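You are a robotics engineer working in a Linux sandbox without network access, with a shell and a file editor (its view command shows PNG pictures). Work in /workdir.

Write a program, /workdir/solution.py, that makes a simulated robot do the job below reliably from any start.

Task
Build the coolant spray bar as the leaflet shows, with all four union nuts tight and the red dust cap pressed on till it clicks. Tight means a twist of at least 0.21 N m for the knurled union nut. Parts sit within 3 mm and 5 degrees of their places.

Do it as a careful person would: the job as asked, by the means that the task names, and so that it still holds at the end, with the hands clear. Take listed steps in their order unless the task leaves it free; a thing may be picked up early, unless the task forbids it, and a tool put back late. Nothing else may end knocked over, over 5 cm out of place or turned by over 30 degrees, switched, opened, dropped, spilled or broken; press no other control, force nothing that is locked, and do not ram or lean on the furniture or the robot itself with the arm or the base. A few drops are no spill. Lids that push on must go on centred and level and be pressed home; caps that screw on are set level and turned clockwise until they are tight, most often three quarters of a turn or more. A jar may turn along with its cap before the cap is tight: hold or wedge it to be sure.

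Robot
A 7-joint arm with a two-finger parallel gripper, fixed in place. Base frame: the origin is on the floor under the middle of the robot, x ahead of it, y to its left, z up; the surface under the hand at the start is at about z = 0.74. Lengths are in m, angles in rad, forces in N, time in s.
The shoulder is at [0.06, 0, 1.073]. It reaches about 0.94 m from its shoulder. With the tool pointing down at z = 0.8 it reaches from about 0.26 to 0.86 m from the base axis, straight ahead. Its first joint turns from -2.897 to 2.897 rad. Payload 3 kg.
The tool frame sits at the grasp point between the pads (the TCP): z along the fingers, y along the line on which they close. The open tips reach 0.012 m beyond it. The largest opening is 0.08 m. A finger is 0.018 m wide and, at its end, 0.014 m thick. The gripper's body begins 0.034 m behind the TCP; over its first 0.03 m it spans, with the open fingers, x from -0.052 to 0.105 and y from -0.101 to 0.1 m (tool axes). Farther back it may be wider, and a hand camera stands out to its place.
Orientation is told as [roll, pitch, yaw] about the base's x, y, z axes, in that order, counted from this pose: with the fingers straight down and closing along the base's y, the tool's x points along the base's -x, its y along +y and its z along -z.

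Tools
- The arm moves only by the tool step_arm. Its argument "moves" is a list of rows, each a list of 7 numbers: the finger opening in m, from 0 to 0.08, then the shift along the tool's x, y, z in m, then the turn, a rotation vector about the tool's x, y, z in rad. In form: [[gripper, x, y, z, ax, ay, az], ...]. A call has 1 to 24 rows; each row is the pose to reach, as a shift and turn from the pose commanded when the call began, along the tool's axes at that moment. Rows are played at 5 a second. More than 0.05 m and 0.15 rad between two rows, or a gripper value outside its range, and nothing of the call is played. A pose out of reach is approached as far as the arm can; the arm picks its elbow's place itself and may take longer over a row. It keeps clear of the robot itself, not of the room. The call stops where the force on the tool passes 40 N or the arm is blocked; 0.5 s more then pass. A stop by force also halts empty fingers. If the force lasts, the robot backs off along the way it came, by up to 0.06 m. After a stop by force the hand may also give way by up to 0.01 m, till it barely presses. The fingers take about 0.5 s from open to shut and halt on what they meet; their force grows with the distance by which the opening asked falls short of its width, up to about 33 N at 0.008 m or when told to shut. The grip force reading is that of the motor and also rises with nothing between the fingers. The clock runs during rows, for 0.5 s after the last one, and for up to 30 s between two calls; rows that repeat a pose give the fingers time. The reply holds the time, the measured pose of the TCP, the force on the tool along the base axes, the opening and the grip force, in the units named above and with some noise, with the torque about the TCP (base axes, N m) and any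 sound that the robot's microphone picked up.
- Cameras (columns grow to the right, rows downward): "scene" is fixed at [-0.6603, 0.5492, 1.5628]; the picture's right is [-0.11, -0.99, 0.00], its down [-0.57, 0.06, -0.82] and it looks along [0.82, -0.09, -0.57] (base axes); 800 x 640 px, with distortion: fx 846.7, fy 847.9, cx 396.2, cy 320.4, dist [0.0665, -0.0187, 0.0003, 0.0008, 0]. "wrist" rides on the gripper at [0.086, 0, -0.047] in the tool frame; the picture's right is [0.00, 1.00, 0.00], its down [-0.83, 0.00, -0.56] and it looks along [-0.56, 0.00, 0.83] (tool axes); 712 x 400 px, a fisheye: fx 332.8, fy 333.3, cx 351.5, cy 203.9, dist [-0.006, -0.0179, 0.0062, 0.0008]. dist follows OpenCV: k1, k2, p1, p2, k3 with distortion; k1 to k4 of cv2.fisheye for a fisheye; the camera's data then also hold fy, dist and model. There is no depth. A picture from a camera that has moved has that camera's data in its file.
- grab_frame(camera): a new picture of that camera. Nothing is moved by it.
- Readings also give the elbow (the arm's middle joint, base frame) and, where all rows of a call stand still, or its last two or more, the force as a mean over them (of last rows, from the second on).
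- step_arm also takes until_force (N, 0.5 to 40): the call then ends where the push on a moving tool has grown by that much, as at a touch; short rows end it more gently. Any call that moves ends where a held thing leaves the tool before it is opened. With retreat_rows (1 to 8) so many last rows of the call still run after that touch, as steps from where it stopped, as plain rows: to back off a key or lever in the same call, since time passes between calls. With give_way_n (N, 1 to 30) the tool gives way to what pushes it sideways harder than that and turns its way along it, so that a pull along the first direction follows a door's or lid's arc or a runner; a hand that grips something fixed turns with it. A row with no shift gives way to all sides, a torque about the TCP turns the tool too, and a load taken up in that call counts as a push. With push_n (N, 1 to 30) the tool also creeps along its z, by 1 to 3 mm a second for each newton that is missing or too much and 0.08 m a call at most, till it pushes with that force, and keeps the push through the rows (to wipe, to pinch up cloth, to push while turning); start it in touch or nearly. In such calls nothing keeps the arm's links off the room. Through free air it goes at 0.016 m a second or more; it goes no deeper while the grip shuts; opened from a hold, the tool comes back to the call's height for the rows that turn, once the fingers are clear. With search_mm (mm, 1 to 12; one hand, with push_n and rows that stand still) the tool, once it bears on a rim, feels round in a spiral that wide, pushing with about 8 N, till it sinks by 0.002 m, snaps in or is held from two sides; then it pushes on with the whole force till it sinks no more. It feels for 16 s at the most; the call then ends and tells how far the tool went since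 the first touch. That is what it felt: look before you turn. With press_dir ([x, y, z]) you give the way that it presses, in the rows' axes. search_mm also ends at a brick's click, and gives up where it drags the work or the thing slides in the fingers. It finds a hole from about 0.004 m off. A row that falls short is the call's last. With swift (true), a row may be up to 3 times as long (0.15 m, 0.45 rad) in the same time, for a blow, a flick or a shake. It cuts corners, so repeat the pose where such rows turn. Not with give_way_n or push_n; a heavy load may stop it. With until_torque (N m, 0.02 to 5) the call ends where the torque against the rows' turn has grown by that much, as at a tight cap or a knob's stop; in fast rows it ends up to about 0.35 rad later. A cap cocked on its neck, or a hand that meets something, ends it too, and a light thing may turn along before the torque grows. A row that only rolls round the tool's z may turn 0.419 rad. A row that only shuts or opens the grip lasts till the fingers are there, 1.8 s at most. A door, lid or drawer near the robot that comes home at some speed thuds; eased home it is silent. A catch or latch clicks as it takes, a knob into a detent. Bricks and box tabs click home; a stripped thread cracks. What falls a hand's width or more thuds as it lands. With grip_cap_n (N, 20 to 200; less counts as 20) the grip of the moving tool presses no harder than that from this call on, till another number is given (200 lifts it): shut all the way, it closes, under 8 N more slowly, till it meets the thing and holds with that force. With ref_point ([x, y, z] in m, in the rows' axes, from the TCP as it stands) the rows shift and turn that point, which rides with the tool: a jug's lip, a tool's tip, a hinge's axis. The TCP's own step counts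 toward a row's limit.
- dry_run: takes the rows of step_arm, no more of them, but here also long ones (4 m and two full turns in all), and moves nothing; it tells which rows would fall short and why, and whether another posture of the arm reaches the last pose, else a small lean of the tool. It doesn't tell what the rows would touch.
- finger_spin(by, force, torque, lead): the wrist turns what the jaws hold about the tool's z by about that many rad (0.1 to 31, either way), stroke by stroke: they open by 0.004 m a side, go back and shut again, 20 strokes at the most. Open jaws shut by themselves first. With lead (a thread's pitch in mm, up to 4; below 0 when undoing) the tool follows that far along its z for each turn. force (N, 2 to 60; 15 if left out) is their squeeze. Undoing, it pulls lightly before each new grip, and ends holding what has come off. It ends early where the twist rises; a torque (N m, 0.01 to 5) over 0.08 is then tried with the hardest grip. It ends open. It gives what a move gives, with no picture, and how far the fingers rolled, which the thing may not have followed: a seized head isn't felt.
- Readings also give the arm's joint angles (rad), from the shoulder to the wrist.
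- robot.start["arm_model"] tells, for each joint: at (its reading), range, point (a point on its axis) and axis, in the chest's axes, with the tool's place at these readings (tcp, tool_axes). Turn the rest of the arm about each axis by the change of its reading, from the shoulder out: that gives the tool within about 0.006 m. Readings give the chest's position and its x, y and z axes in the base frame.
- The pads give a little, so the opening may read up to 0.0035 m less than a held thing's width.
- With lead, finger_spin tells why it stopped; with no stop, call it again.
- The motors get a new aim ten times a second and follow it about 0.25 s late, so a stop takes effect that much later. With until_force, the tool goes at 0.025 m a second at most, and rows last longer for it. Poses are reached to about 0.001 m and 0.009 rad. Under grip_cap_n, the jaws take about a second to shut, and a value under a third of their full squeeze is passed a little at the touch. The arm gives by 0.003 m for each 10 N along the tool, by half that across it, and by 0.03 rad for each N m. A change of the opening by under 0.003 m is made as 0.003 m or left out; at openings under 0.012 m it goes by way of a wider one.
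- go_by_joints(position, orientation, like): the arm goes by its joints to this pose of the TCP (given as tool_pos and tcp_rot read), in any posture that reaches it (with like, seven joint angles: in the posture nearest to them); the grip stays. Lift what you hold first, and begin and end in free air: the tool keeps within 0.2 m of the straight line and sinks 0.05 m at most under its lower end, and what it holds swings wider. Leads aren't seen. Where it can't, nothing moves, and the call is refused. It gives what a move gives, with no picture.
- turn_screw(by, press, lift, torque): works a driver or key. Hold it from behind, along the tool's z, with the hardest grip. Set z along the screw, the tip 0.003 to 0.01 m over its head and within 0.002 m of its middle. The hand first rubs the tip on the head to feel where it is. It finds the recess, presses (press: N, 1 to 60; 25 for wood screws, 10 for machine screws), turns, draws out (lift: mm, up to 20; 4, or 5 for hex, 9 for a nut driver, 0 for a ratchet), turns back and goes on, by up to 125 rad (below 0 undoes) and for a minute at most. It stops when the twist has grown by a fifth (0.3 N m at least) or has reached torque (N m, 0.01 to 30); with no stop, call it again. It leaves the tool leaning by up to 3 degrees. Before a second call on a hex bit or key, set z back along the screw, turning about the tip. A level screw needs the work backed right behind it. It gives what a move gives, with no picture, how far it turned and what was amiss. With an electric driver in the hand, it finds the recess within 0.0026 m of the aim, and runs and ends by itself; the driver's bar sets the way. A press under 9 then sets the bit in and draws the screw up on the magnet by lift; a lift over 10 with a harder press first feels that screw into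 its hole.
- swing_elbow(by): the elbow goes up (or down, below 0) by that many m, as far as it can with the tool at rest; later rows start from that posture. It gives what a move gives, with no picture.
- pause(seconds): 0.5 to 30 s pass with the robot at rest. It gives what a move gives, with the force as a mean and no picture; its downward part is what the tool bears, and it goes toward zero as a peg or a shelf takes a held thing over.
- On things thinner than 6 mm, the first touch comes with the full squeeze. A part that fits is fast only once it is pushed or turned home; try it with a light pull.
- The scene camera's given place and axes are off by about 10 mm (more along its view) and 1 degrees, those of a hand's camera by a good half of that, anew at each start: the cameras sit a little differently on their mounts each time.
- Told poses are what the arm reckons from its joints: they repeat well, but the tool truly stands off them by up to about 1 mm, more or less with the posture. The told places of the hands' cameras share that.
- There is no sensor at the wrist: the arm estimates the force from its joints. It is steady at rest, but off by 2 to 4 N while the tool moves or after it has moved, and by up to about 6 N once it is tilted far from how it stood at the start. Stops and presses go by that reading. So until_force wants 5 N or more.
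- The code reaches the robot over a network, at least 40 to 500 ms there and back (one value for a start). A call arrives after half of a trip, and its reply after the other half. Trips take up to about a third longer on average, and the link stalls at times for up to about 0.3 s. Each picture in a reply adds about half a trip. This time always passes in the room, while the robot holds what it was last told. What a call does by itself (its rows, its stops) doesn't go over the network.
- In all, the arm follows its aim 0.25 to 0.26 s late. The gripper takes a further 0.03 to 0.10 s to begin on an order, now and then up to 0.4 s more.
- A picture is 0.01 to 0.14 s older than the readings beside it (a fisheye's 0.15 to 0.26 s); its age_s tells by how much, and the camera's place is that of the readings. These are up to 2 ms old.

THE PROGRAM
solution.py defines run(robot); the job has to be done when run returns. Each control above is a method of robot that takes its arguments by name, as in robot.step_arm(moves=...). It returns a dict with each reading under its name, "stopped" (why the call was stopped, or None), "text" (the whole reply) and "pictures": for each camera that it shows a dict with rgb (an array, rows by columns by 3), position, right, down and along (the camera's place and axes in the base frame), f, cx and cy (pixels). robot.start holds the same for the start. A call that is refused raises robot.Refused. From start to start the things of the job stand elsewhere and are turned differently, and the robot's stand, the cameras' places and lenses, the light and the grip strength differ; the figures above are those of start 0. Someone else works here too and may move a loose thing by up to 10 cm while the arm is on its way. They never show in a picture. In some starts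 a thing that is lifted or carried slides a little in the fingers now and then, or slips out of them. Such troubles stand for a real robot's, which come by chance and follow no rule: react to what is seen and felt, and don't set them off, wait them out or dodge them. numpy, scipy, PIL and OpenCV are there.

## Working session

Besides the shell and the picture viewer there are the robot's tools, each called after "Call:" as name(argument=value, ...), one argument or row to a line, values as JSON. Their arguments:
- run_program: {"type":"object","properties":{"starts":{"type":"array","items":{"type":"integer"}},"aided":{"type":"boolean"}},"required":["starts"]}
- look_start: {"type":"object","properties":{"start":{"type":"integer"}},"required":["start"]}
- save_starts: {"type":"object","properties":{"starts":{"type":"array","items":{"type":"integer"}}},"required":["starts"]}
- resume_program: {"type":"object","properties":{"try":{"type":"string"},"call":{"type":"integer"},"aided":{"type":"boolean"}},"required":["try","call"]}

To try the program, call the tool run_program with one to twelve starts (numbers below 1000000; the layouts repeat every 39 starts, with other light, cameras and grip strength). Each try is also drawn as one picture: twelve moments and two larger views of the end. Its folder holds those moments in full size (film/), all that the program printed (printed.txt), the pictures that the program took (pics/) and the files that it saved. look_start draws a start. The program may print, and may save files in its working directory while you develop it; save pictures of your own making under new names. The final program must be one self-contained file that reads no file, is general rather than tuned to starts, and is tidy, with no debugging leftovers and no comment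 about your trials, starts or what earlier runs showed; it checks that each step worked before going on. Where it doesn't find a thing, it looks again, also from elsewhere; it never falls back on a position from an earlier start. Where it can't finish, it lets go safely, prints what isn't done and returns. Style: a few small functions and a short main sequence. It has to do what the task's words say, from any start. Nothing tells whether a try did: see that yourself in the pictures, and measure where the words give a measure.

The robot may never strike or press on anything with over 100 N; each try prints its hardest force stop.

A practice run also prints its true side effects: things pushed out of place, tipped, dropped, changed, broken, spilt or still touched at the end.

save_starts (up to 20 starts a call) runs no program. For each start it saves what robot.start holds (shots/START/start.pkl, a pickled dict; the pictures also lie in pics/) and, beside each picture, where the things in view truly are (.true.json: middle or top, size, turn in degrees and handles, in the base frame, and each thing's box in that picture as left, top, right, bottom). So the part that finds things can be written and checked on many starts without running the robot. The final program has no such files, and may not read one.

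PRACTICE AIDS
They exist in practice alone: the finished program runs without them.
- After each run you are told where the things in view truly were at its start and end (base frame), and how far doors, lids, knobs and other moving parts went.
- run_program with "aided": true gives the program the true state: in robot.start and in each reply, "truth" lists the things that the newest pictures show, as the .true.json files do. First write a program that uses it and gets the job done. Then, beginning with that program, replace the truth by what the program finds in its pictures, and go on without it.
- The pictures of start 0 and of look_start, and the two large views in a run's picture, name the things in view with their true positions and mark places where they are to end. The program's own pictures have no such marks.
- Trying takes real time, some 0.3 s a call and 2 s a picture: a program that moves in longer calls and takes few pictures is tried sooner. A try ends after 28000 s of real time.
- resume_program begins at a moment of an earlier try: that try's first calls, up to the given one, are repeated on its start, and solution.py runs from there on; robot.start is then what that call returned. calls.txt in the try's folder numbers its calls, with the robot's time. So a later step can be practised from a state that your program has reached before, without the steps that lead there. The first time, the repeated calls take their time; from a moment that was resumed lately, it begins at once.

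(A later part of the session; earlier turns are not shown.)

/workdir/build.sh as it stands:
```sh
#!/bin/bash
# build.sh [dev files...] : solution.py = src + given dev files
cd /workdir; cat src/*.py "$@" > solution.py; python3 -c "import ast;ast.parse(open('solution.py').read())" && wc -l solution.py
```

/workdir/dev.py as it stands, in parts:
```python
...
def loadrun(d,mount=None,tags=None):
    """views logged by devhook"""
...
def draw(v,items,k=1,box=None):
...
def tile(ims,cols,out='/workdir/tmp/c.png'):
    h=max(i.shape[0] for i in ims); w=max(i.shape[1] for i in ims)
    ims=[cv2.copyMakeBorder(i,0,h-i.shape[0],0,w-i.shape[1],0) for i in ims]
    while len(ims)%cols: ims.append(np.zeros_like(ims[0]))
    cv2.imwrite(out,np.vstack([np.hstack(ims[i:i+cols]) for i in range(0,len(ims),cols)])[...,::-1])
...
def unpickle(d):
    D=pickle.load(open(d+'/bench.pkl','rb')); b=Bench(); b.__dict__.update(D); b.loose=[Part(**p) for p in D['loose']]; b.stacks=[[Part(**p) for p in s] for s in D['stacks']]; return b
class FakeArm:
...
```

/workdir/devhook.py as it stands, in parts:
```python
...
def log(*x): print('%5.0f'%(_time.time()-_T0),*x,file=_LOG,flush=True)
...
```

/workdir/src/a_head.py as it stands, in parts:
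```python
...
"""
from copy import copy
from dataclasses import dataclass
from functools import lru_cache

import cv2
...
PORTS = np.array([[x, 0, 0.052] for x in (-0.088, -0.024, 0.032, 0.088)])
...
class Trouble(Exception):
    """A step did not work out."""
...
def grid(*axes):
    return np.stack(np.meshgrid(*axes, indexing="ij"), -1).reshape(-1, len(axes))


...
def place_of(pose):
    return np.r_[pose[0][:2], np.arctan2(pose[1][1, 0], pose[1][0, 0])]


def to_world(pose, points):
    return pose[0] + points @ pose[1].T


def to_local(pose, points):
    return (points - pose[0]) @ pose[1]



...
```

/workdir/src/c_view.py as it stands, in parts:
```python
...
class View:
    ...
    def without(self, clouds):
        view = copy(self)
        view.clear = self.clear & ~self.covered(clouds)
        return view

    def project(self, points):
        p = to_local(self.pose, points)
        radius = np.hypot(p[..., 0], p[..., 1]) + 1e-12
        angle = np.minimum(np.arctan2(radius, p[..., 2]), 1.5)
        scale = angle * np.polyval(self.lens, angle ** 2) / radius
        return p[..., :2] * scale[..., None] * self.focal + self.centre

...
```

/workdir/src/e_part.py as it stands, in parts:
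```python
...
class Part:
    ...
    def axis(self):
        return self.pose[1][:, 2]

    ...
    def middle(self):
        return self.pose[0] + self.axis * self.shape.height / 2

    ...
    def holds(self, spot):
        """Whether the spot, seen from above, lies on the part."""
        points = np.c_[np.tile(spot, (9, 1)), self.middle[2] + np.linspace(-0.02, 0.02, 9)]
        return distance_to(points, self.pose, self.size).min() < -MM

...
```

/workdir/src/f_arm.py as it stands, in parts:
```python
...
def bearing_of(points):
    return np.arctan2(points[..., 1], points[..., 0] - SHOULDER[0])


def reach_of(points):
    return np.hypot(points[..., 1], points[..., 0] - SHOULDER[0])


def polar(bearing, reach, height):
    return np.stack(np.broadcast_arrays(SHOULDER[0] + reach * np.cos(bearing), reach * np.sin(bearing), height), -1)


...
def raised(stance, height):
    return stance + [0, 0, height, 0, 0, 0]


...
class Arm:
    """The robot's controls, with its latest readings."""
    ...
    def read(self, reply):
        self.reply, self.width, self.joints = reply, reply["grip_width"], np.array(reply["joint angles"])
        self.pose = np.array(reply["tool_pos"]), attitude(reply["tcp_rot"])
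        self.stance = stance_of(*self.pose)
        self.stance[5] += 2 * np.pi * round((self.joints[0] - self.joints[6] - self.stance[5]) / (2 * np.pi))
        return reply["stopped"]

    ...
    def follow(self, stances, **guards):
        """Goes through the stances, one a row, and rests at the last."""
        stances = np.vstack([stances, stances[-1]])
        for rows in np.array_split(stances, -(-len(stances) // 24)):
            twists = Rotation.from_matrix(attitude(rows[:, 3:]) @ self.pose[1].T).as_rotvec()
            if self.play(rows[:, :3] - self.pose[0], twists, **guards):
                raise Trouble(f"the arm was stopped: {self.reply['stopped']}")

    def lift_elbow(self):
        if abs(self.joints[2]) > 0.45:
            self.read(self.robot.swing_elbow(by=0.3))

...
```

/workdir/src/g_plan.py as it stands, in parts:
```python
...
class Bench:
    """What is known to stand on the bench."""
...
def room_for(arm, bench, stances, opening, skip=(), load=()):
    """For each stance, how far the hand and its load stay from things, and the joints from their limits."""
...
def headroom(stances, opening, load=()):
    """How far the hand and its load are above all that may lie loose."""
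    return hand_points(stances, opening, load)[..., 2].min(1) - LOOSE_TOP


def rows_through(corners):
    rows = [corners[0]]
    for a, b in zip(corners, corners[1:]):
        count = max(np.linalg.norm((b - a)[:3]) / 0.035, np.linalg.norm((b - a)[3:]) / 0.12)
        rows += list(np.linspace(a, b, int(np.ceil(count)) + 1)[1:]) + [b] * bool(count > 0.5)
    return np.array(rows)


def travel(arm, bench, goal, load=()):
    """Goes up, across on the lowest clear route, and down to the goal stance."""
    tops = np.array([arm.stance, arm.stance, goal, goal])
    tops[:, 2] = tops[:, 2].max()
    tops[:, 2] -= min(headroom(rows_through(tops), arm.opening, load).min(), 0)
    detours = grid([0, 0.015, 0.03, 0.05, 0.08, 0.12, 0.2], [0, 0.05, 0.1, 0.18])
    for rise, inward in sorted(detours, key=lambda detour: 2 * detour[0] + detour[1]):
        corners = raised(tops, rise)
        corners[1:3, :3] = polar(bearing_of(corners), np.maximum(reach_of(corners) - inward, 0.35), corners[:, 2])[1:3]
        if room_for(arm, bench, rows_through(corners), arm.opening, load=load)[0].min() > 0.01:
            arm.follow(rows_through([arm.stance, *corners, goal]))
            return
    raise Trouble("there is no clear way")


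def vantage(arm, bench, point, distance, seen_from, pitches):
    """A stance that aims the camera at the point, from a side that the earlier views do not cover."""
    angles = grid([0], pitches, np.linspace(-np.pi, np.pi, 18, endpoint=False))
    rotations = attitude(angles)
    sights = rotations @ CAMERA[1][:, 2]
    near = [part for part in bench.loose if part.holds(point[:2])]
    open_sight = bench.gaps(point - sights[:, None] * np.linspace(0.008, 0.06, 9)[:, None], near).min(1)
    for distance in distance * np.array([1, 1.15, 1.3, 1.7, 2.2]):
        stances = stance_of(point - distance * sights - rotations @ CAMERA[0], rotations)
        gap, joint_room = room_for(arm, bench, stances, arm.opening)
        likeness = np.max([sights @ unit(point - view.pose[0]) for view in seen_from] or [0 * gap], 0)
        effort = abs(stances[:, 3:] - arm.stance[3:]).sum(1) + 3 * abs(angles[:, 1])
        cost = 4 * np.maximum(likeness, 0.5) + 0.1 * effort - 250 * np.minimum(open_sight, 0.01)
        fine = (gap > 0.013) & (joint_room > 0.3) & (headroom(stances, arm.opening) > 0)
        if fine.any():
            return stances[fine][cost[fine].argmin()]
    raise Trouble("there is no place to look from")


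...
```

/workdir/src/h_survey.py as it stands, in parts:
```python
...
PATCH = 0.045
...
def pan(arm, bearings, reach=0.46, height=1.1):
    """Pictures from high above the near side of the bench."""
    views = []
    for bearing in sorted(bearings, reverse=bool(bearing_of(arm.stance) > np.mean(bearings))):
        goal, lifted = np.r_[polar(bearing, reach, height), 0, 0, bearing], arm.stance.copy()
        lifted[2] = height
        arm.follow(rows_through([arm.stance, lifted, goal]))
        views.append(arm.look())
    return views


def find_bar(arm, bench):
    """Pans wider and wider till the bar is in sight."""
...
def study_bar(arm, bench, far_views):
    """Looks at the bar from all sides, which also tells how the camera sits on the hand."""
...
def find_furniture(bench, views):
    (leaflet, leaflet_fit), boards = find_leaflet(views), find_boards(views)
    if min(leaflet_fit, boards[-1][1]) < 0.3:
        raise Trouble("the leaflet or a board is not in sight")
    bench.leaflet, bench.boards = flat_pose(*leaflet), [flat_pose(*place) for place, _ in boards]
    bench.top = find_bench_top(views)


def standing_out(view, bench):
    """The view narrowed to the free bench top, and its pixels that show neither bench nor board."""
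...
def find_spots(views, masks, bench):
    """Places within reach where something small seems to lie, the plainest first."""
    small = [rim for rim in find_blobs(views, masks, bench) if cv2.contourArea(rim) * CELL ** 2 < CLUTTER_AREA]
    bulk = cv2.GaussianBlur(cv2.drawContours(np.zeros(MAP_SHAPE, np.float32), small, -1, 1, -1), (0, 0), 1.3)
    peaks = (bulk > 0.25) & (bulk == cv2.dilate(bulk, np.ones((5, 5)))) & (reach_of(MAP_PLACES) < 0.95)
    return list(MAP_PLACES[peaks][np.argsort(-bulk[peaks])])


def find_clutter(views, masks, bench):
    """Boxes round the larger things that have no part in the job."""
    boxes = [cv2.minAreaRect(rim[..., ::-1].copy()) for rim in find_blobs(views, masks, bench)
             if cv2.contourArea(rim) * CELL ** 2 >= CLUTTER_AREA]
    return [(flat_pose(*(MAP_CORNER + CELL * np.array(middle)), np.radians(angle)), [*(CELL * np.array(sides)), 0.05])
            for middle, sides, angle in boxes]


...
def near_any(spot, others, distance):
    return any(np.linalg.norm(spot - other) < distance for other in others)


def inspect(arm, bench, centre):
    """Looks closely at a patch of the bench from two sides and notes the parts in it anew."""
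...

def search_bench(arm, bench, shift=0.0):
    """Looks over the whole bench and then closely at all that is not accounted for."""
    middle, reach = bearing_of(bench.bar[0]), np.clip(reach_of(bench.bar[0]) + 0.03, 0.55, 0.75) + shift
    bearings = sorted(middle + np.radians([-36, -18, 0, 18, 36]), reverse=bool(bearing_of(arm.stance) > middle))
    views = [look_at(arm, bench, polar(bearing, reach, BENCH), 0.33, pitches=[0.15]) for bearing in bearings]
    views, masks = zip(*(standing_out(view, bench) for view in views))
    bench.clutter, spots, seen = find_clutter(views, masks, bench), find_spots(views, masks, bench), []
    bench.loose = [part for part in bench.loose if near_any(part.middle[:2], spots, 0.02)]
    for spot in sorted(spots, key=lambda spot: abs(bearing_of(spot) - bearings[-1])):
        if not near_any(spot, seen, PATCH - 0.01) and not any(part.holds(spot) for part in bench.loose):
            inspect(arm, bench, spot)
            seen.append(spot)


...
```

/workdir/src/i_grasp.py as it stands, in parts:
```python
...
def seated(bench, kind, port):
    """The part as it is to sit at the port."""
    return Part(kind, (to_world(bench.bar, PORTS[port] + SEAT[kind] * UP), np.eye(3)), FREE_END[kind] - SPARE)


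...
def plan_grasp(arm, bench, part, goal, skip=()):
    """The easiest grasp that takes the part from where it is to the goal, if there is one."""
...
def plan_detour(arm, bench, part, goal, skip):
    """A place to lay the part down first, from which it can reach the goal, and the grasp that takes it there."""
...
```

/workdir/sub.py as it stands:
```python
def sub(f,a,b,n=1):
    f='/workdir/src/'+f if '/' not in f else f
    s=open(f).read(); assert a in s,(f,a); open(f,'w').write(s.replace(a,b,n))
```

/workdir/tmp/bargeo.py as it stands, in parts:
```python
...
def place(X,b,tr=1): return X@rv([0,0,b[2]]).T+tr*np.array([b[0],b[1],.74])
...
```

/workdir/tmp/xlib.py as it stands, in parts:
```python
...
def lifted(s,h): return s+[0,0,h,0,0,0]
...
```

View /workdir/tmp/c.png

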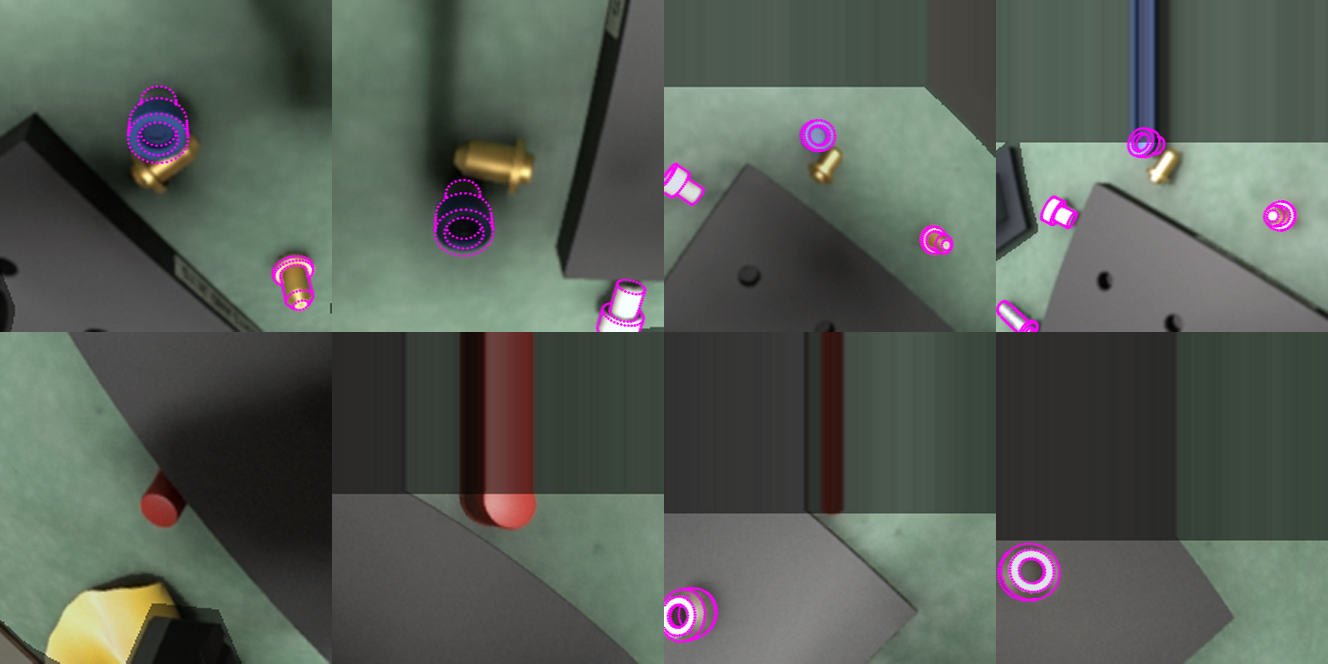

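```bash
cd /workdir && python3 - <<'E'
from sub import sub
s=open('src/h_survey.py').read(); i=s.index('def search_bench')
s=s[:i]+'''def search_bench(arm, bench, aside=0.0):
    """Looks over the whole bench and then closely at all that is not accounted for."""
    bearings = bearing_of(bench.bar[0]) + np.radians([-40, -20, 0, 20, 40]) + aside
    views = pan(arm, bearings, 0.42, 1.05) + pan(arm, bearings, 0.66, 1.05)
    views, masks = zip(*(standing_out(view, bench) for view in views))
    bench.clutter, spots, seen = find_clutter(views, masks, bench), find_spots(views, masks, bench), []
    bench.loose = [part for part in bench.loose if near_any(part.middle[:2], spots, 0.02)]
    spots = find_spots([view.without([part.cloud for part in bench.loose]) for view in views], masks, bench)
    for spot in sorted(spots, key=lambda spot: abs(bearing_of(spot) - bearing_of(arm.stance))):
        if not near_any(spot, seen, PATCH - 0.01) and not any(part.holds(spot) for part in bench.loose):
            inspect(arm, bench, spot)
            seen.append(spot)


def take_stock(arm, bench, kinds):
    """Searches till there is a loose part for each of the kinds, three times at most."""
    for aside in (0, 0.15, -0.15):
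        if Counter(kinds) - Counter(part.kind for part in bench.loose):
            search_bench(arm, bench, aside)


def survey(arm, bench):
    find_bar(arm, bench)
    views = pan(arm, bearing_of(bench.bar[0]) + np.radians([-40, -20, 0, 20, 40]))
    find_furniture(bench, views)
    study_bar(arm, bench, views)
    find_furniture(bench, views)
'''
s=s.replace('''        goal, lifted = np.r_[polar(bearing, reach, height), 0, 0, bearing], arm.stance.copy()
        lifted[2] = height
        arm.follow(rows_through([arm.stance, lifted, goal]))
''','''        lifted = raised(arm.stance, max(min(height, 0.92) - arm.stance[2], 0))
        inward = np.r_[polar(bearing_of(lifted), min(reach_of(lifted), 0.7), height), lifted[3:]]
        arm.follow(rows_through([arm.stance, lifted, inward, np.r_[polar(bearing, reach, height), 0, 0, bearing]]))
        arm.lift_elbow()
''')
open('src/h_survey.py','w').write(s)
sub('a_head.py','from copy import copy','from collections import Counter\nfrom copy import copy')
sub('a_head.py','from functools import lru_cache\n','')
s=open('src/g_plan.py').read(); i=s.index('def travel'); j=s.index('def vantage')
s=s[:i]+'''def travel(arm, bench, goal, load=()):
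    """Goes up, across on the lowest clear route, and down to the goal stance."""
    turning = np.linspace(arm.stance, goal, 12)
    lowest = max((turning[:, 2] - headroom(turning, arm.opening, load)).max(), min(arm.stance[2], goal[2]))
    detours = grid([0, 0.015, 0.03, 0.05, 0.08, 0.12, 0.2], [0, 0.05, 0.1, 0.18])
    for rise, inward in sorted(detours, key=lambda detour: 2 * detour[0] + detour[1]):
        corners = np.array([arm.stance, arm.stance, goal, goal])
        corners[:, 2] = np.maximum(corners[:, 2], lowest + rise)
        corners[1:3, :3] = polar(bearing_of(corners), np.maximum(reach_of(corners) - inward, 0.35), corners[:, 2])[1:3]
        if room_for(arm, bench, rows_through(corners), arm.opening, load=load)[0].min() > 0.01:
            arm.follow(rows_through([arm.stance, *corners, goal]))
            return
    raise Trouble("there is no clear way")


'''+s[j:]
open('src/g_plan.py','w').write(s)
E
cat > src/j_steps.py <<'E'

# ---------------------------------------------------------------- handling a part

STEPS = ([("valve", 0)] + [("strainer", port) for port in (1, 2, 3)] + [("tail", 0)]
         + [("jet", port) for port in (1, 2, 3)] + [("nut", port) for port in range(4)] + [("cap", 0)])
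E
cat > devhook2.py <<'E'
import pickle, traceback
KIND={'white check valve':'valve','steel hose tail':'tail','blue strainer':'strainer','brass spray jet':'jet','knurled union nut':'nut','red dust cap':'cap'}
def tiltof(p): return round(float(np.degrees(np.arccos(np.clip(p.axis[2],-1,1)))))
def show(p): return '%s %s t%d f%.2f'%(p.kind,(p.middle*1e3).round(1).tolist(),tiltof(p),p.fit)
def brief(arm):
    r=arm.reply; extra=[l[:150] for l in r['text'].split('\n') if l and not l.startswith(('time_s','tool_pos','tcp_rot','contact_f','wrist_t','grip_','joint','elbow','chest','truth','stops so','mean force'))]
    return f"t{r['time_s']} {r['tool_pos']} F{r['contact_force']} w{r['grip_width']} {extra}"
def dump(bench,name='bench.pkl'):
    d=dict(bench.__dict__); d['loose']=[p.__dict__ for p in bench.loose]; d['stacks']=[[p.__dict__ for p in s] for s in bench.stacks]
    pickle.dump(d,open(name,'wb'))
def wrap(name,before=None,after=None,tag=None):
    f=globals()[name]
    def g(*a,**k):
        old=TAG[0]
        if tag: TAG[0]=tag(*a) if callable(tag) else tag
        if before: before(*a)
        try: r=f(*a,**k)
        except Exception as e:
            if not getattr(e,'_l',0): e._l=1; log('  !',name,repr(e)[:200])
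            raise
        finally: TAG[0]=old
        if after: after(r,*a)
        return r
    globals()[name]=g
wrap('find_bar',tag='first'); wrap('survey',tag='pan'); wrap('search_bench',tag='mid',before=lambda *a:log('search'),after=lambda r,arm,b,*a:dump(b))
wrap('study_bar',tag='cal',after=lambda r,arm,b,v:log('bar',place_of(b.bar),(arm.mount*1e3).round(1)))
wrap('inspect',tag=lambda arm,b,c:'i %.4f %.4f'%tuple(c),after=lambda r,arm,b,c:log('inspect',c,[show(p) for p in b.loose if np.linalg.norm(p.middle[:2]-c)<.055]))
_travel=travel
def travel(arm,bench,goal,load=()):
    try: _travel(arm,bench,goal,load)
    except Trouble: log('  ! travel',arm.stance.round(4).tolist(),goal.round(4).tolist(),arm.opening); dump(bench,'fail.pkl'); raise
E
cat > tmp/x3.py <<'E'
def compare(arm,bench,T):
    used=set()
    for t in T:
        if t['name'] not in KIND: continue
        c=[p for p in bench.loose if p.kind==KIND[t['name']] and np.linalg.norm(p.middle-t['centre'])<.003 and abs(tiltof(p)-t['tilt'])<8]
        if c: used.add(id(c[0]))
        else: print('MISS',KIND[t['name']],t['centre'],t['tilt'])
    for p in bench.loose:
        if id(p) not in used: print('EXTRA',show(p))
def run(robot):
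    arm,bench=Arm(robot),Bench()
    try:
        survey(arm,bench); take_stock(arm,bench,[k for k,_ in STEPS])
        compare(arm,bench,robot.start['truth']); print('minfit',round(min(p.fit for p in bench.loose),2))
    except Exception as e: log(traceback.format_exc()); print(repr(e))
E
./build.sh devhook.py devhook2.py tmp/x3.py
```

```text
1147 solution.py
```

Call:
run_program(
  starts=[0,5,8,9,13,14,20,23],
  aided=true,
)

```text
start 0: the program ran to its end; ended at 272 s after 166 calls; force stops 0; side effects: none; picture: runs/015_start0/film.png
truly, at the start (base frame, m): spray bar body middle [0.437, 0.448, 0.766], turned 83.0 degrees; white check valve middle [0.245, 0.507, 0.751], turned -48.0 degrees; steel hose tail middle [0.258, 0.725, 0.776], turned 130.0 degrees; blue strainer middle [0.197, 0.543, 0.751], turned 112.0 degrees; brass spray jet middle [0.389, 0.588, 0.747], turned -150.0 degrees; blue strainer middle [0.081, 0.67, 0.751], turned -108.0 degrees; brass spray jet middle [0.121, 0.627, 0.752], turned 176.0 degrees; blue strainer middle [0.301, 0.508, 0.751], turned -49.0 degrees; brass spray jet middle [0.166, 0.588, 0.747], turned -37.0 degrees; knurled union nut middle [0.655, 0.309, 0.769], turned -52.0 degrees; knurled union nut middle [0.696, 0.217, 0.769], turned -175.0 degrees; knurled union nut middle [0.652, 0.461, 0.751], turned 127.0 degrees; knurled union nut middle [0.695, 0.123, 0.769], turned -27.0 degrees; red dust cap middle [0.587, 0.205, 0.749], turned -157.0 degrees; black parts board middle [0.685, 0.261, 0.749], turned -49.0 degrees
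truly, at the end (base frame, m): spray bar body middle [0.437, 0.448, 0.766], turned 83.0 degrees; white check valve middle [0.245, 0.507, 0.751], turned -48.0 degrees; steel hose tail middle [0.258, 0.725, 0.776], turned 130.0 degrees; blue strainer middle [0.197, 0.543, 0.751], turned 112.0 degrees; brass spray jet middle [0.389, 0.588, 0.747], turned -150.0 degrees; blue strainer middle [0.081, 0.67, 0.751], turned -108.0 degrees; brass spray jet middle [0.121, 0.627, 0.752], turned 176.0 degrees; blue strainer middle [0.301, 0.508, 0.751], turned -49.0 degrees; brass spray jet middle [0.166, 0.588, 0.747], turned -37.0 degrees; knurled union nut middle [0.655, 0.309, 0.769], turned -52.0 degrees; knurled union nut middle [0.696, 0.217, 0.769], turned -175.0 degrees; knurled union nut middle [0.652, 0.461, 0.751], turned 127.0 degrees; knurled union nut middle [0.695, 0.123, 0.769], turned -27.0 degrees; red dust cap middle [0.587, 0.205, 0.749], turned -157.0 degrees; black parts board middle [0.255, 0.679, 0.749], turned -45.0 degrees
minfit 0.5

start 5: the program ran to its end; ended at 382 s after 214 calls; force stops 0; side effects: none; picture: runs/015_start5/film.png
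truly, at the start (base frame, m): spray bar body middle [0.582, 0.456, 0.766], turned -177.0 degrees; white check valve middle [0.422, 0.488, 0.748], turned -6.0 degrees; steel hose tail middle [0.494, 0.547, 0.747], turned -134.0 degrees; blue strainer middle [0.34, 0.47, 0.751], turned 142.0 degrees; brass spray jet middle [0.334, 0.488, 0.747], turned 136.0 degrees; blue strainer middle [0.265, 0.675, 0.756], turned 88.0 degrees; brass spray jet middle [0.449, 0.605, 0.767], turned -84.0 degrees; blue strainer middle [0.216, 0.626, 0.751], turned 74.0 degrees; brass spray jet middle [0.267, 0.543, 0.752], turned 92.0 degrees; knurled union nut middle [0.624, 0.287, 0.769], turned -121.0 degrees; knurled union nut middle [0.841, 0.117, 0.751], turned 13.0 degrees; knurled union nut middle [0.698, 0.319, 0.769], turned 41.0 degrees; knurled union nut middle [0.84, 0.229, 0.769], turned 145.0 degrees; red dust cap middle [0.895, 0.195, 0.748], turned 53.0 degrees
truly, at the end (base frame, m): spray bar body middle [0.582, 0.456, 0.766], turned -177.0 degrees; white check valve middle [0.422, 0.488, 0.748], turned -6.0 degrees; steel hose tail middle [0.494, 0.547, 0.747], turned -134.0 degrees; blue strainer middle [0.34, 0.47, 0.751], turned 142.0 degrees; brass spray jet middle [0.334, 0.488, 0.747], turned 136.0 degrees; blue strainer middle [0.265, 0.675, 0.756], turned 88.0 degrees; brass spray jet middle [0.449, 0.605, 0.767], turned -84.0 degrees; blue strainer middle [0.216, 0.626, 0.751], turned 74.0 degrees; brass spray jet middle [0.267, 0.543, 0.752], turned 92.0 degrees; knurled union nut middle [0.624, 0.287, 0.769], turned -121.0 degrees; knurled union nut middle [0.841, 0.117, 0.751], turned 13.0 degrees; knurled union nut middle [0.698, 0.319, 0.769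], turned 41.0 degrees; knurled union nut middle [0.84, 0.229, 0.769], turned 145.0 degrees; red dust cap middle [0.926, 0.193, 0.749], turned -61.0 degrees; black parts board middle [0.756, 0.255, 0.749], turned -38.0 degrees; duster middle [1.064, 0.168, 0.757], its own corners [[1.158, 0.163, 0.741], [1.13, 0.243, 0.749], [0.968, 0.136, 0.741], [1.086, 0.059, 0.741]], 27% lying open
MISS cap [0.895, 0.195, 0.748] 90
EXTRA cap [923.9, 191.5, 748.7] t90 f0.62
minfit 0.36

start 8: the program ran to its end; ended at 307 s after 165 calls; force stops 0; side effects: none; picture: runs/015_start8/film.png
truly, at the start (base frame, m): spray bar body middle [0.589, 0.452, 0.766], turned 38.0 degrees; white check valve middle [0.297, 0.513, 0.751], turned -18.0 degrees; steel hose tail middle [0.394, 0.432, 0.761], turned -35.0 degrees; blue strainer middle [0.465, 0.475, 0.751], turned 1.0 degrees; brass spray jet middle [0.386, 0.556, 0.767], turned -149.0 degrees; blue strainer middle [0.301, 0.64, 0.756], turned 88.0 degrees; brass spray jet middle [0.356, 0.453, 0.752], turned -69.0 degrees; blue strainer middle [0.343, 0.598, 0.756], turned -67.0 degrees; brass spray jet middle [0.357, 0.696, 0.767], turned -91.0 degrees; knurled union nut middle [0.759, 0.228, 0.769], turned 151.0 degrees; knurled union nut middle [0.883, 0.046, 0.755], turned -151.0 degrees; knurled union nut middle [0.831, 0.377, 0.751], turned 8.0 degrees; knurled union nut middle [0.839, 0.198, 0.769], turned 89.0 degrees; red dust cap middle [0.923, 0.158, 0.767], turned 82.0 degrees
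truly, at the end (base frame, m): spray bar body middle [0.589, 0.452, 0.766], turned 38.0 degrees; white check valve middle [0.297, 0.513, 0.751], turned -18.0 degrees; steel hose tail middle [0.394, 0.432, 0.761], turned -35.0 degrees; blue strainer middle [0.417, 0.388, 0.751], turned 1.0 degrees; brass spray jet middle [0.386, 0.556, 0.767], turned -149.0 degrees; blue strainer middle [0.301, 0.64, 0.756], turned 88.0 degrees; brass spray jet middle [0.356, 0.453, 0.752], turned -69.0 degrees; blue strainer middle [0.343, 0.598, 0.756], turned -67.0 degrees; brass spray jet middle [0.357, 0.696, 0.767], turned -91.0 degrees; knurled union nut middle [0.759, 0.228, 0.769], turned 151.0 degrees; knurled union nut middle [0.883, 0.046, 0.755], turned -151.0 degrees; knurled union nut middle [0.831, 0.377, 0.751], turned 8.0 degrees; knurled union nut middle [0.839, 0.198, 0.769], turned 89.0 degrees; red dust cap middle [0.923, 0.158, 0.767], turned 82.0 degrees; black parts board middle [0.396, 0.608, 0.749], turned -45.0 degrees
MISS strainer [0.465, 0.475, 0.751] 0
EXTRA strainer [416.5, 387.7, 751.0] t0 f0.57
minfit 0.44

start 9: the program ran to its end; ended at 311 s after 162 calls; force stops 0; side effects: none; picture: runs/015_start9/film.png
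truly, at the start (base frame, m): spray bar body middle [0.603, 0.504, 0.766], turned 39.0 degrees; white check valve middle [0.385, 0.626, 0.756], turned -107.0 degrees; steel hose tail middle [0.39, 0.502, 0.761], turned 41.0 degrees; blue strainer middle [0.338, 0.56, 0.748], turned -23.0 degrees; brass spray jet middle [0.442, 0.682, 0.767], turned 59.0 degrees; blue strainer middle [0.295, 0.594, 0.751], turned -34.0 degrees; brass spray jet middle [0.484, 0.64, 0.767], turned -84.0 degrees; blue strainer middle [0.373, 0.529, 0.748], turned 8.0 degrees; brass spray jet middle [0.357, 0.767, 0.767], turned -91.0 degrees; knurled union nut middle [0.654, 0.234, 0.769], turned 33.0 degrees; knurled union nut middle [0.767, 0.288, 0.769], turned -76.0 degrees; knurled union nut middle [0.706, 0.392, 0.769], turned -93.0 degrees; knurled union nut middle [0.686, 0.161, 0.751], turned -68.0 degrees; red dust cap middle [0.727, 0.249, 0.767], turned 65.0 degrees
truly, at the end (base frame, m): spray bar body middle [0.603, 0.504, 0.766], turned 39.0 degrees; white check valve middle [0.385, 0.626, 0.756], turned -107.0 degrees; steel hose tail middle [0.39, 0.502, 0.761], turned 41.0 degrees; blue strainer middle [0.338, 0.56, 0.748], turned -23.0 degrees; brass spray jet middle [0.442, 0.682, 0.767], turned 59.0 degrees; blue strainer middle [0.295, 0.594, 0.751], turned -34.0 degrees; brass spray jet middle [0.484, 0.64, 0.767], turned -84.0 degrees; blue strainer middle [0.373, 0.529, 0.748], turned 8.0 degrees; brass spray jet middle [0.357, 0.767, 0.767], turned -91.0 degrees; knurled union nut middle [0.654, 0.234, 0.769], turned 33.0 degrees; knurled union nut middle [0.767, 0.288, 0.769], turned -76.0 degrees; knurled union nut middle [0.706, 0.392, 0.769],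 turned -93.0 degrees; knurled union nut middle [0.686, 0.161, 0.751], turned -68.0 degrees; red dust cap middle [0.727, 0.249, 0.767], turned 65.0 degrees; black parts board middle [0.396, 0.679, 0.749], turned -45.0 degrees; spray bar leaflet middle [0.769, 0.736, 0.873], turned -50.0 degrees
minfit 0.5

start 13: the program ran to its end; ended at 331 s after 198 calls; force stops 0; side effects: none; picture: runs/015_start13/film.png
truly, at the start (base frame, m): spray bar body middle [0.561, 0.578, 0.766], turned 31.0 degrees; white check valve middle [0.208, 0.69, 0.748], turned -67.0 degrees; steel hose tail middle [0.236, 0.655, 0.761], turned 93.0 degrees; blue strainer middle [0.378, 0.537, 0.751], turned -103.0 degrees; brass spray jet middle [0.458, 0.587, 0.747], turned -116.0 degrees; blue strainer middle [0.265, 0.746, 0.756], turned 88.0 degrees; brass spray jet middle [0.449, 0.675, 0.767], turned -84.0 degrees; blue strainer middle [0.346, 0.564, 0.751], turned -84.0 degrees; brass spray jet middle [0.275, 0.622, 0.747], turned -176.0 degrees; knurled union nut middle [0.688, 0.399, 0.769], turned -22.0 degrees; knurled union nut middle [0.747, 0.342, 0.769], turned 122.0 degrees; knurled union nut middle [0.813, 0.462, 0.769], turned -31.0 degrees; knurled union nut middle [0.803, 0.295, 0.769], turned 23.0 degrees; red dust cap middle [0.853, 0.284, 0.767], turned 152.0 degrees
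truly, at the end (base frame, m): spray bar body middle [0.561, 0.578, 0.766], turned 31.0 degrees; white check valve middle [0.208, 0.69, 0.748], turned -67.0 degrees; steel hose tail middle [0.236, 0.655, 0.761], turned 93.0 degrees; blue strainer middle [0.378, 0.537, 0.751], turned -103.0 degrees; brass spray jet middle [0.458, 0.587, 0.747], turned -116.0 degrees; blue strainer middle [0.265, 0.746, 0.756], turned 88.0 degrees; brass spray jet middle [0.449, 0.675, 0.767], turned -84.0 degrees; blue strainer middle [0.346, 0.564, 0.751], turned -84.0 degrees; brass spray jet middle [0.275, 0.622, 0.747], turned -176.0 degrees; knurled union nut middle [0.688, 0.399, 0.769], turned -22.0 degrees; knurled union nut middle [0.747, 0.342, 0.769], turned 122.0 degrees; knurled union nut middle [0.813, 0.462, 0.769], turned -31.0 degrees; knurled union nut middle [0.803, 0.295, 0.769], turned 23.0 degrees; red dust cap middle [0.853, 0.284, 0.767], turned 152.0 degrees; black parts board middle [0.788, 0.317, 0.749], turned -68.0 degrees; spray bar leaflet middle [0.781, 0.707, 0.873], turned -45.0 degrees
EXTRA valve [830.6, 472.0, 748.4] t76 f0.41
minfit 0.41

start 14: the program ran to its end; ended at 350 s after 203 calls; force stops 0; side effects: none; picture: runs/015_start14/film.png
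truly, at the start (base frame, m): spray bar body middle [0.623, 0.429, 0.766], turned -47.0 degrees; white check valve middle [0.33, 0.504, 0.748], turned 158.0 degrees; steel hose tail middle [0.283, 0.538, 0.747], turned 130.0 degrees; blue strainer middle [0.515, 0.524, 0.748], turned -145.0 degrees; brass spray jet middle [0.336, 0.472, 0.752], turned 118.0 degrees; blue strainer middle [0.214, 0.612, 0.751], turned -158.0 degrees; brass spray jet middle [0.484, 0.569, 0.767], turned -84.0 degrees; blue strainer middle [0.343, 0.598, 0.756], turned -67.0 degrees; brass spray jet middle [0.385, 0.457, 0.752], turned -22.0 degrees; knurled union nut middle [0.774, 0.253, 0.769], turned 125.0 degrees; knurled union nut middle [0.777, 0.125, 0.769], turned -9.0 degrees; knurled union nut middle [0.733, 0.306, 0.769], turned -5.0 degrees; knurled union nut middle [0.68, 0.126, 0.751], turned -140.0 degrees; red dust cap middle [0.878, 0.06, 0.748], turned -107.0 degrees
truly, at the end (base frame, m): spray bar body middle [0.623, 0.429, 0.766], turned -47.0 degrees; white check valve middle [0.33, 0.504, 0.748], turned 158.0 degrees; steel hose tail middle [0.283, 0.538, 0.747], turned 130.0 degrees; blue strainer middle [0.515, 0.524, 0.748], turned -145.0 degrees; brass spray jet middle [0.336, 0.472, 0.752], turned 118.0 degrees; blue strainer middle [0.214, 0.612, 0.751], turned -158.0 degrees; brass spray jet middle [0.484, 0.569, 0.767], turned -84.0 degrees; blue strainer middle [0.343, 0.598, 0.756], turned -67.0 degrees; brass spray jet middle [0.373, 0.364, 0.752], turned -19.0 degrees; knurled union nut middle [0.777, 0.125, 0.769], turned -9.0 degrees; knurled union nut middle [0.68, 0.126, 0.751], turned -140.0 degrees; red dust cap middle [0.878, 0.06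, 0.748], turned -107.0 degrees; black parts board middle [0.396, 0.608, 0.749], turned -45.0 degrees
MISS jet [0.385, 0.457, 0.752] 0
EXTRA jet [373.3, 364.2, 752.0] t0 f0.60
minfit 0.37

start 20: the program ran to its end; ended at 269 s after 164 calls; force stops 0; side effects: none; picture: runs/015_start20/film.png
truly, at the start (base frame, m): spray bar body middle [0.593, 0.349, 0.766], turned -128.0 degrees; white check valve middle [0.492, 0.502, 0.751], turned 135.0 degrees; steel hose tail middle [0.4, 0.654, 0.776], turned 130.0 degrees; blue strainer middle [0.295, 0.535, 0.748], turned -39.0 degrees; brass spray jet middle [0.385, 0.441, 0.747], turned 142.0 degrees; blue strainer middle [0.506, 0.445, 0.751], turned 107.0 degrees; brass spray jet middle [0.484, 0.569, 0.767], turned -84.0 degrees; blue strainer middle [0.325, 0.503, 0.748], turned -1.0 degrees; brass spray jet middle [0.357, 0.697, 0.767], turned -91.0 degrees; knurled union nut middle [0.738, 0.223, 0.769], turned 67.0 degrees; knurled union nut middle [0.826, 0.112, 0.769], turned -19.0 degrees; knurled union nut middle [0.803, 0.35, 0.751], turned -16.0 degrees; knurled union nut middle [0.865, 0.163, 0.769], turned -125.0 degrees; red dust cap middle [0.695, 0.09, 0.748], turned 122.0 degrees; black parts board middle [0.396, 0.608, 0.749], turned -45.0 degrees
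truly, at the end (base frame, m): spray bar body middle [0.593, 0.349, 0.766], turned -128.0 degrees; steel hose tail middle [0.4, 0.654, 0.776], turned 130.0 degrees; blue strainer middle [0.295, 0.535, 0.748], turned -39.0 degrees; brass spray jet middle [0.357, 0.697, 0.767], turned -91.0 degrees; knurled union nut middle [0.738, 0.223, 0.769], turned 67.0 degrees; knurled union nut middle [0.826, 0.112, 0.769], turned -19.0 degrees; knurled union nut middle [0.803, 0.35, 0.751], turned -16.0 degrees; knurled union nut middle [0.865, 0.163, 0.769], turned -125.0 degrees; red dust cap middle [0.695, 0.09, 0.748], turned 122.0 degrees; black parts board middle [0.786, 0.169, 0.749], turned -60.0 degrees; duster middle [1.1, 0.133, 0.757], its own corners [[1.194, 0.128, 0.741], [1.165, 0.207, 0.749], [1.003, 0.1, 0.741], [1.121, 0.023, 0.741]], 27% lying open
minfit 0.53

start 23: the program ran to its end; ended at 286 s after 159 calls; force stops 0; side effects: none; picture: runs/015_start23/film.png
truly, at the start (base frame, m): spray bar body middle [0.607, 0.535, 0.766], turned 9.0 degrees; white check valve middle [0.318, 0.601, 0.751], turned 11.0 degrees; steel hose tail middle [0.4, 0.725, 0.776], turned 130.0 degrees; blue strainer middle [0.256, 0.631, 0.751], turned 172.0 degrees; brass spray jet middle [0.442, 0.682, 0.767], turned 59.0 degrees; blue strainer middle [0.391, 0.511, 0.748], turned -43.0 degrees; brass spray jet middle [0.441, 0.499, 0.747], turned -89.0 degrees; blue strainer middle [0.227, 0.689, 0.751], turned 63.0 degrees; brass spray jet middle [0.357, 0.767, 0.767], turned -91.0 degrees; knurled union nut middle [0.686, 0.245, 0.769], turned -47.0 degrees; knurled union nut middle [0.768, 0.078, 0.769], turned -37.0 degrees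; knurled union nut middle [0.74, 0.463, 0.751], turned 7.0 degrees; knurled union nut middle [0.781, 0.209, 0.769], turned 161.0 degrees; red dust cap middle [0.733, 0.19, 0.767], turned 123.0 degrees; black parts board middle [0.773, 0.217, 0.749], turned -47.0 degrees
truly, at the end (base frame, m): spray bar body middle [0.607, 0.535, 0.766], turned 9.0 degrees; white check valve middle [0.318, 0.601, 0.751], turned 11.0 degrees; steel hose tail middle [0.4, 0.725, 0.776], turned 130.0 degrees; blue strainer middle [0.256, 0.631, 0.751], turned 172.0 degrees; brass spray jet middle [0.442, 0.682, 0.767], turned 59.0 degrees; blue strainer middle [0.391, 0.511, 0.748], turned -43.0 degrees; brass spray jet middle [0.441, 0.499, 0.747], turned -89.0 degrees; blue strainer middle [0.227, 0.689, 0.751], turned 63.0 degrees; brass spray jet middle [0.357, 0.767, 0.767], turned -91.0 degrees; knurled union nut middle [0.686, 0.245, 0.769], turned -47.0 degrees; knurled union nut middle [0.768, 0.078, 0.769], turned -37.0 degrees; knurled union nut middle [0.74, 0.463, 0.751], turned 7.0 degrees; knurled union nut middle [0.781, 0.209, 0.769], turned 161.0 degrees; red dust cap middle [0.733, 0.19, 0.767], turned 123.0 degrees; black parts board middle [0.396, 0.679, 0.749], turned -45.0 degrees
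minfit 0.48
```

```bash
cd /workdir && cat > tmp/t13.py <<'E'
import sys; sys.path.insert(0,'/workdir')
from dev import *
D=[f'runs/014_start{s}' for s in (1,2,3,4,7,10,12)]+sorted(glob.glob('runs/015_*'))
if len(sys.argv)>1: D=sys.argv[1:]
arm=FakeArm()
for d in D:
    b=unpickle(d); t0=time.time(); out=[]
    print(d,'ports',reach_of(to_world(b.bar,PORTS)).round(3),'leaflet',(-to_local(b.leaflet,to_world(b.bar,PORTS))[:,1]).round(3))
    for kind,port in STEPS:
        c=sorted([p for p in b.loose if p.kind==kind],key=lambda p:-p.fit)
        if not c: continue
        part=c[0]; goal=seated(b,kind,port); skip=b.stacks[port] if kind!='nut' else []
        g=plan_grasp(arm,b,part,goal,skip); tilt=np.degrees(np.arccos(np.clip(part.axis[2],-1,1)))
        if g is None:
            try:
                left,g=plan_detour(arm,b,part,goal,skip); out.append('%s%d t%.0f r%.2f DETOUR %.0f/%.0f d%.2f'%(kind,port,tilt,reach_of(part.middle),np.degrees(g.pick[4]),np.degrees(g.place[4]),np.linalg.norm(left.middle-part.middle)))
            except Trouble: out.append('%s%d t%.0f r%.2f FAIL'%(kind,port,tilt,reach_of(part.middle)))
        elif abs(g.pick[4])>.01 or abs(g.place[4])>.01: out.append('%s%d t%.0f %.0f/%.0f'%(kind,port,tilt,np.degrees(g.pick[4]),np.degrees(g.place[4])))
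        b.loose.remove(part); b.stacks[port].append(goal)
    print('   %.0fs'%(time.time()-t0),'; '.join(out),flush=True)
E
python3 tmp/t13.py; cat > tmp/t14.py <<'E'
import sys; sys.path.insert(0,'/workdir')
from dev import *
d='runs/015_start13'; c=[.83,.472]; b=unpickle(d); L=[json.loads(l)['tag'] for l in open(d+'/views.jsonl')]
tags=sorted({t for t in L if t[0]=='i'},key=lambda t:np.linalg.norm(np.float64(t.split()[1:])-c))
tile([draw(v,[(p.outline,p.pose) for p in b.loose],1.5,(*v.project(np.r_[c,.75]),100)) for v in loadrun(d,tags=tags[:1])],4)
E
python3 tmp/t14.py
```

```text
runs/014_start1 ports [0.537 0.577 0.616 0.657] leaflet [0.277 0.225 0.179 0.134]
   7s strainer1 t0 4/4; jet3 t102 r0.70 DETOUR 0/0 d0.07
runs/014_start2 ports [0.753 0.69  0.634 0.578] leaflet [0.13  0.194 0.25  0.306]
   15s strainer3 t180 r0.56 DETOUR 52/-28 d0.09; tail0 t0 4/4; nut3 t90 r0.79 DETOUR 0/0 d0.12
runs/014_start3 ports [0.788 0.727 0.674 0.622] leaflet [0.133 0.196 0.252 0.308]
   4s valve0 t0 4/4; tail0 t0 -8/-8; jet1 t0 -20/-20; nut0 t0 36/36; nut1 t180 r0.78 DETOUR 52/-38 d0.09
runs/014_start4 ports [0.478 0.53  0.577 0.625] leaflet [0.278 0.219 0.167 0.115]
   19s tail0 t0 24/24; nut3 t180 r0.67 FAIL
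runs/014_start7 ports [0.497 0.541 0.583 0.627] leaflet [0.323 0.269 0.221 0.174]
   19s tail0 t96 r0.48 DETOUR 0/0 d0.03; jet3 t102 r0.60 DETOUR 0/0 d0.08
runs/014_start10 ports [0.671 0.655 0.645 0.641] leaflet [0.255 0.259 0.262 0.266]
   32s valve0 t76 -20/56; strainer2 t0 4/4; tail0 t96 r0.54 DETOUR 0/0 d0.03; nut2 t90 r0.79 FAIL; nut3 t90 r0.83 DETOUR 20/20 d0.14
runs/014_start12 ports [0.771 0.707 0.651 0.595] leaflet [0.08  0.144 0.2   0.256]
   7s tail0 t0 -4/-4; nut1 t0 32/32; nut2 t90 r0.84 DETOUR 36/36 d0.13; nut3 t90 r0.57 DETOUR 16/16 d0.07
runs/015_start0 ports [0.514 0.566 0.613 0.662] leaflet [0.31  0.255 0.207 0.159]
   6s jet2 t102 r0.67 DETOUR 4/4 d0.07; jet3 t102 r0.60 DETOUR 0/0 d0.06; cap0 t0 8/8
runs/015_start13 ports [0.683 0.743 0.796 0.85 ] leaflet [0.242 0.18  0.126 0.072]
   8s valve0 t76 52/-24; strainer3 t0 -20/-20; jet2 t102 r0.66 DETOUR 0/0 d0.07; jet3 t102 r0.71 DETOUR 0/0 d0.07; nut0 t0 -4/-4; nut3 t0 -32/-32; cap0 t0 -20/-20
runs/015_start14 ports [0.705 0.706 0.712 0.722] leaflet [0.201 0.201 0.201 0.2  ]
   32s valve0 t76 r0.57 FAIL; strainer3 t76 r0.69 DETOUR 24/24 d0.06; tail0 t96 r0.59 DETOUR 0/0 d0.03; cap0 t90 r0.82 DETOUR 12/12 d0.11
runs/015_start20 ports [0.721 0.66  0.607 0.554] leaflet [0.18  0.244 0.299 0.354]
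   11s valve0 t0 4/4; strainer2 t76 -24/52; strainer3 t76 -24/52; jet3 t102 r0.55 DETOUR 0/0 d0.07; nut2 t0 -12/-12; nut3 t0 -12/-12; cap0 t90 36/-54
runs/015_start23 ports [0.696 0.746 0.792 0.839] leaflet [0.253 0.196 0.147 0.097]
   25s valve0 t0 8/8; strainer3 t76 -24/52; tail0 t0 -4/-4; jet1 t0 -12/-12; jet3 t102 r0.63 DETOUR 20/20 d0.09; nut0 t0 -12/-12; nut3 t0 -20/-20
runs/015_start5 ports [0.764 0.711 0.667 0.625] leaflet [0.112 0.167 0.216 0.264]
   34s valve0 t76 20/-56; strainer1 t0 4/4; tail0 t96 r0.70 DETOUR 4/4 d0.09; jet3 t102 r0.56 DETOUR 0/0 d0.07; nut2 t0 -8/-8; cap0 t90 r0.88 FAIL
runs/015_start8 ports [0.608 0.672 0.728 0.784] leaflet [0.271 0.207 0.152 0.096]
   6s nut1 t0 44/44; nut2 t0 -4/-4; nut3 t90 r0.82 DETOUR 28/28 d0.12; cap0 t0 36/36
runs/015_start9 ports [0.653 0.717 0.773 0.829] leaflet [0.275 0.211 0.155 0.099]
   29s strainer2 t76 r0.61 FAIL; strainer3 t76 -24/52; jet3 t0 -12/-12; nut3 t0 -12/-12
```

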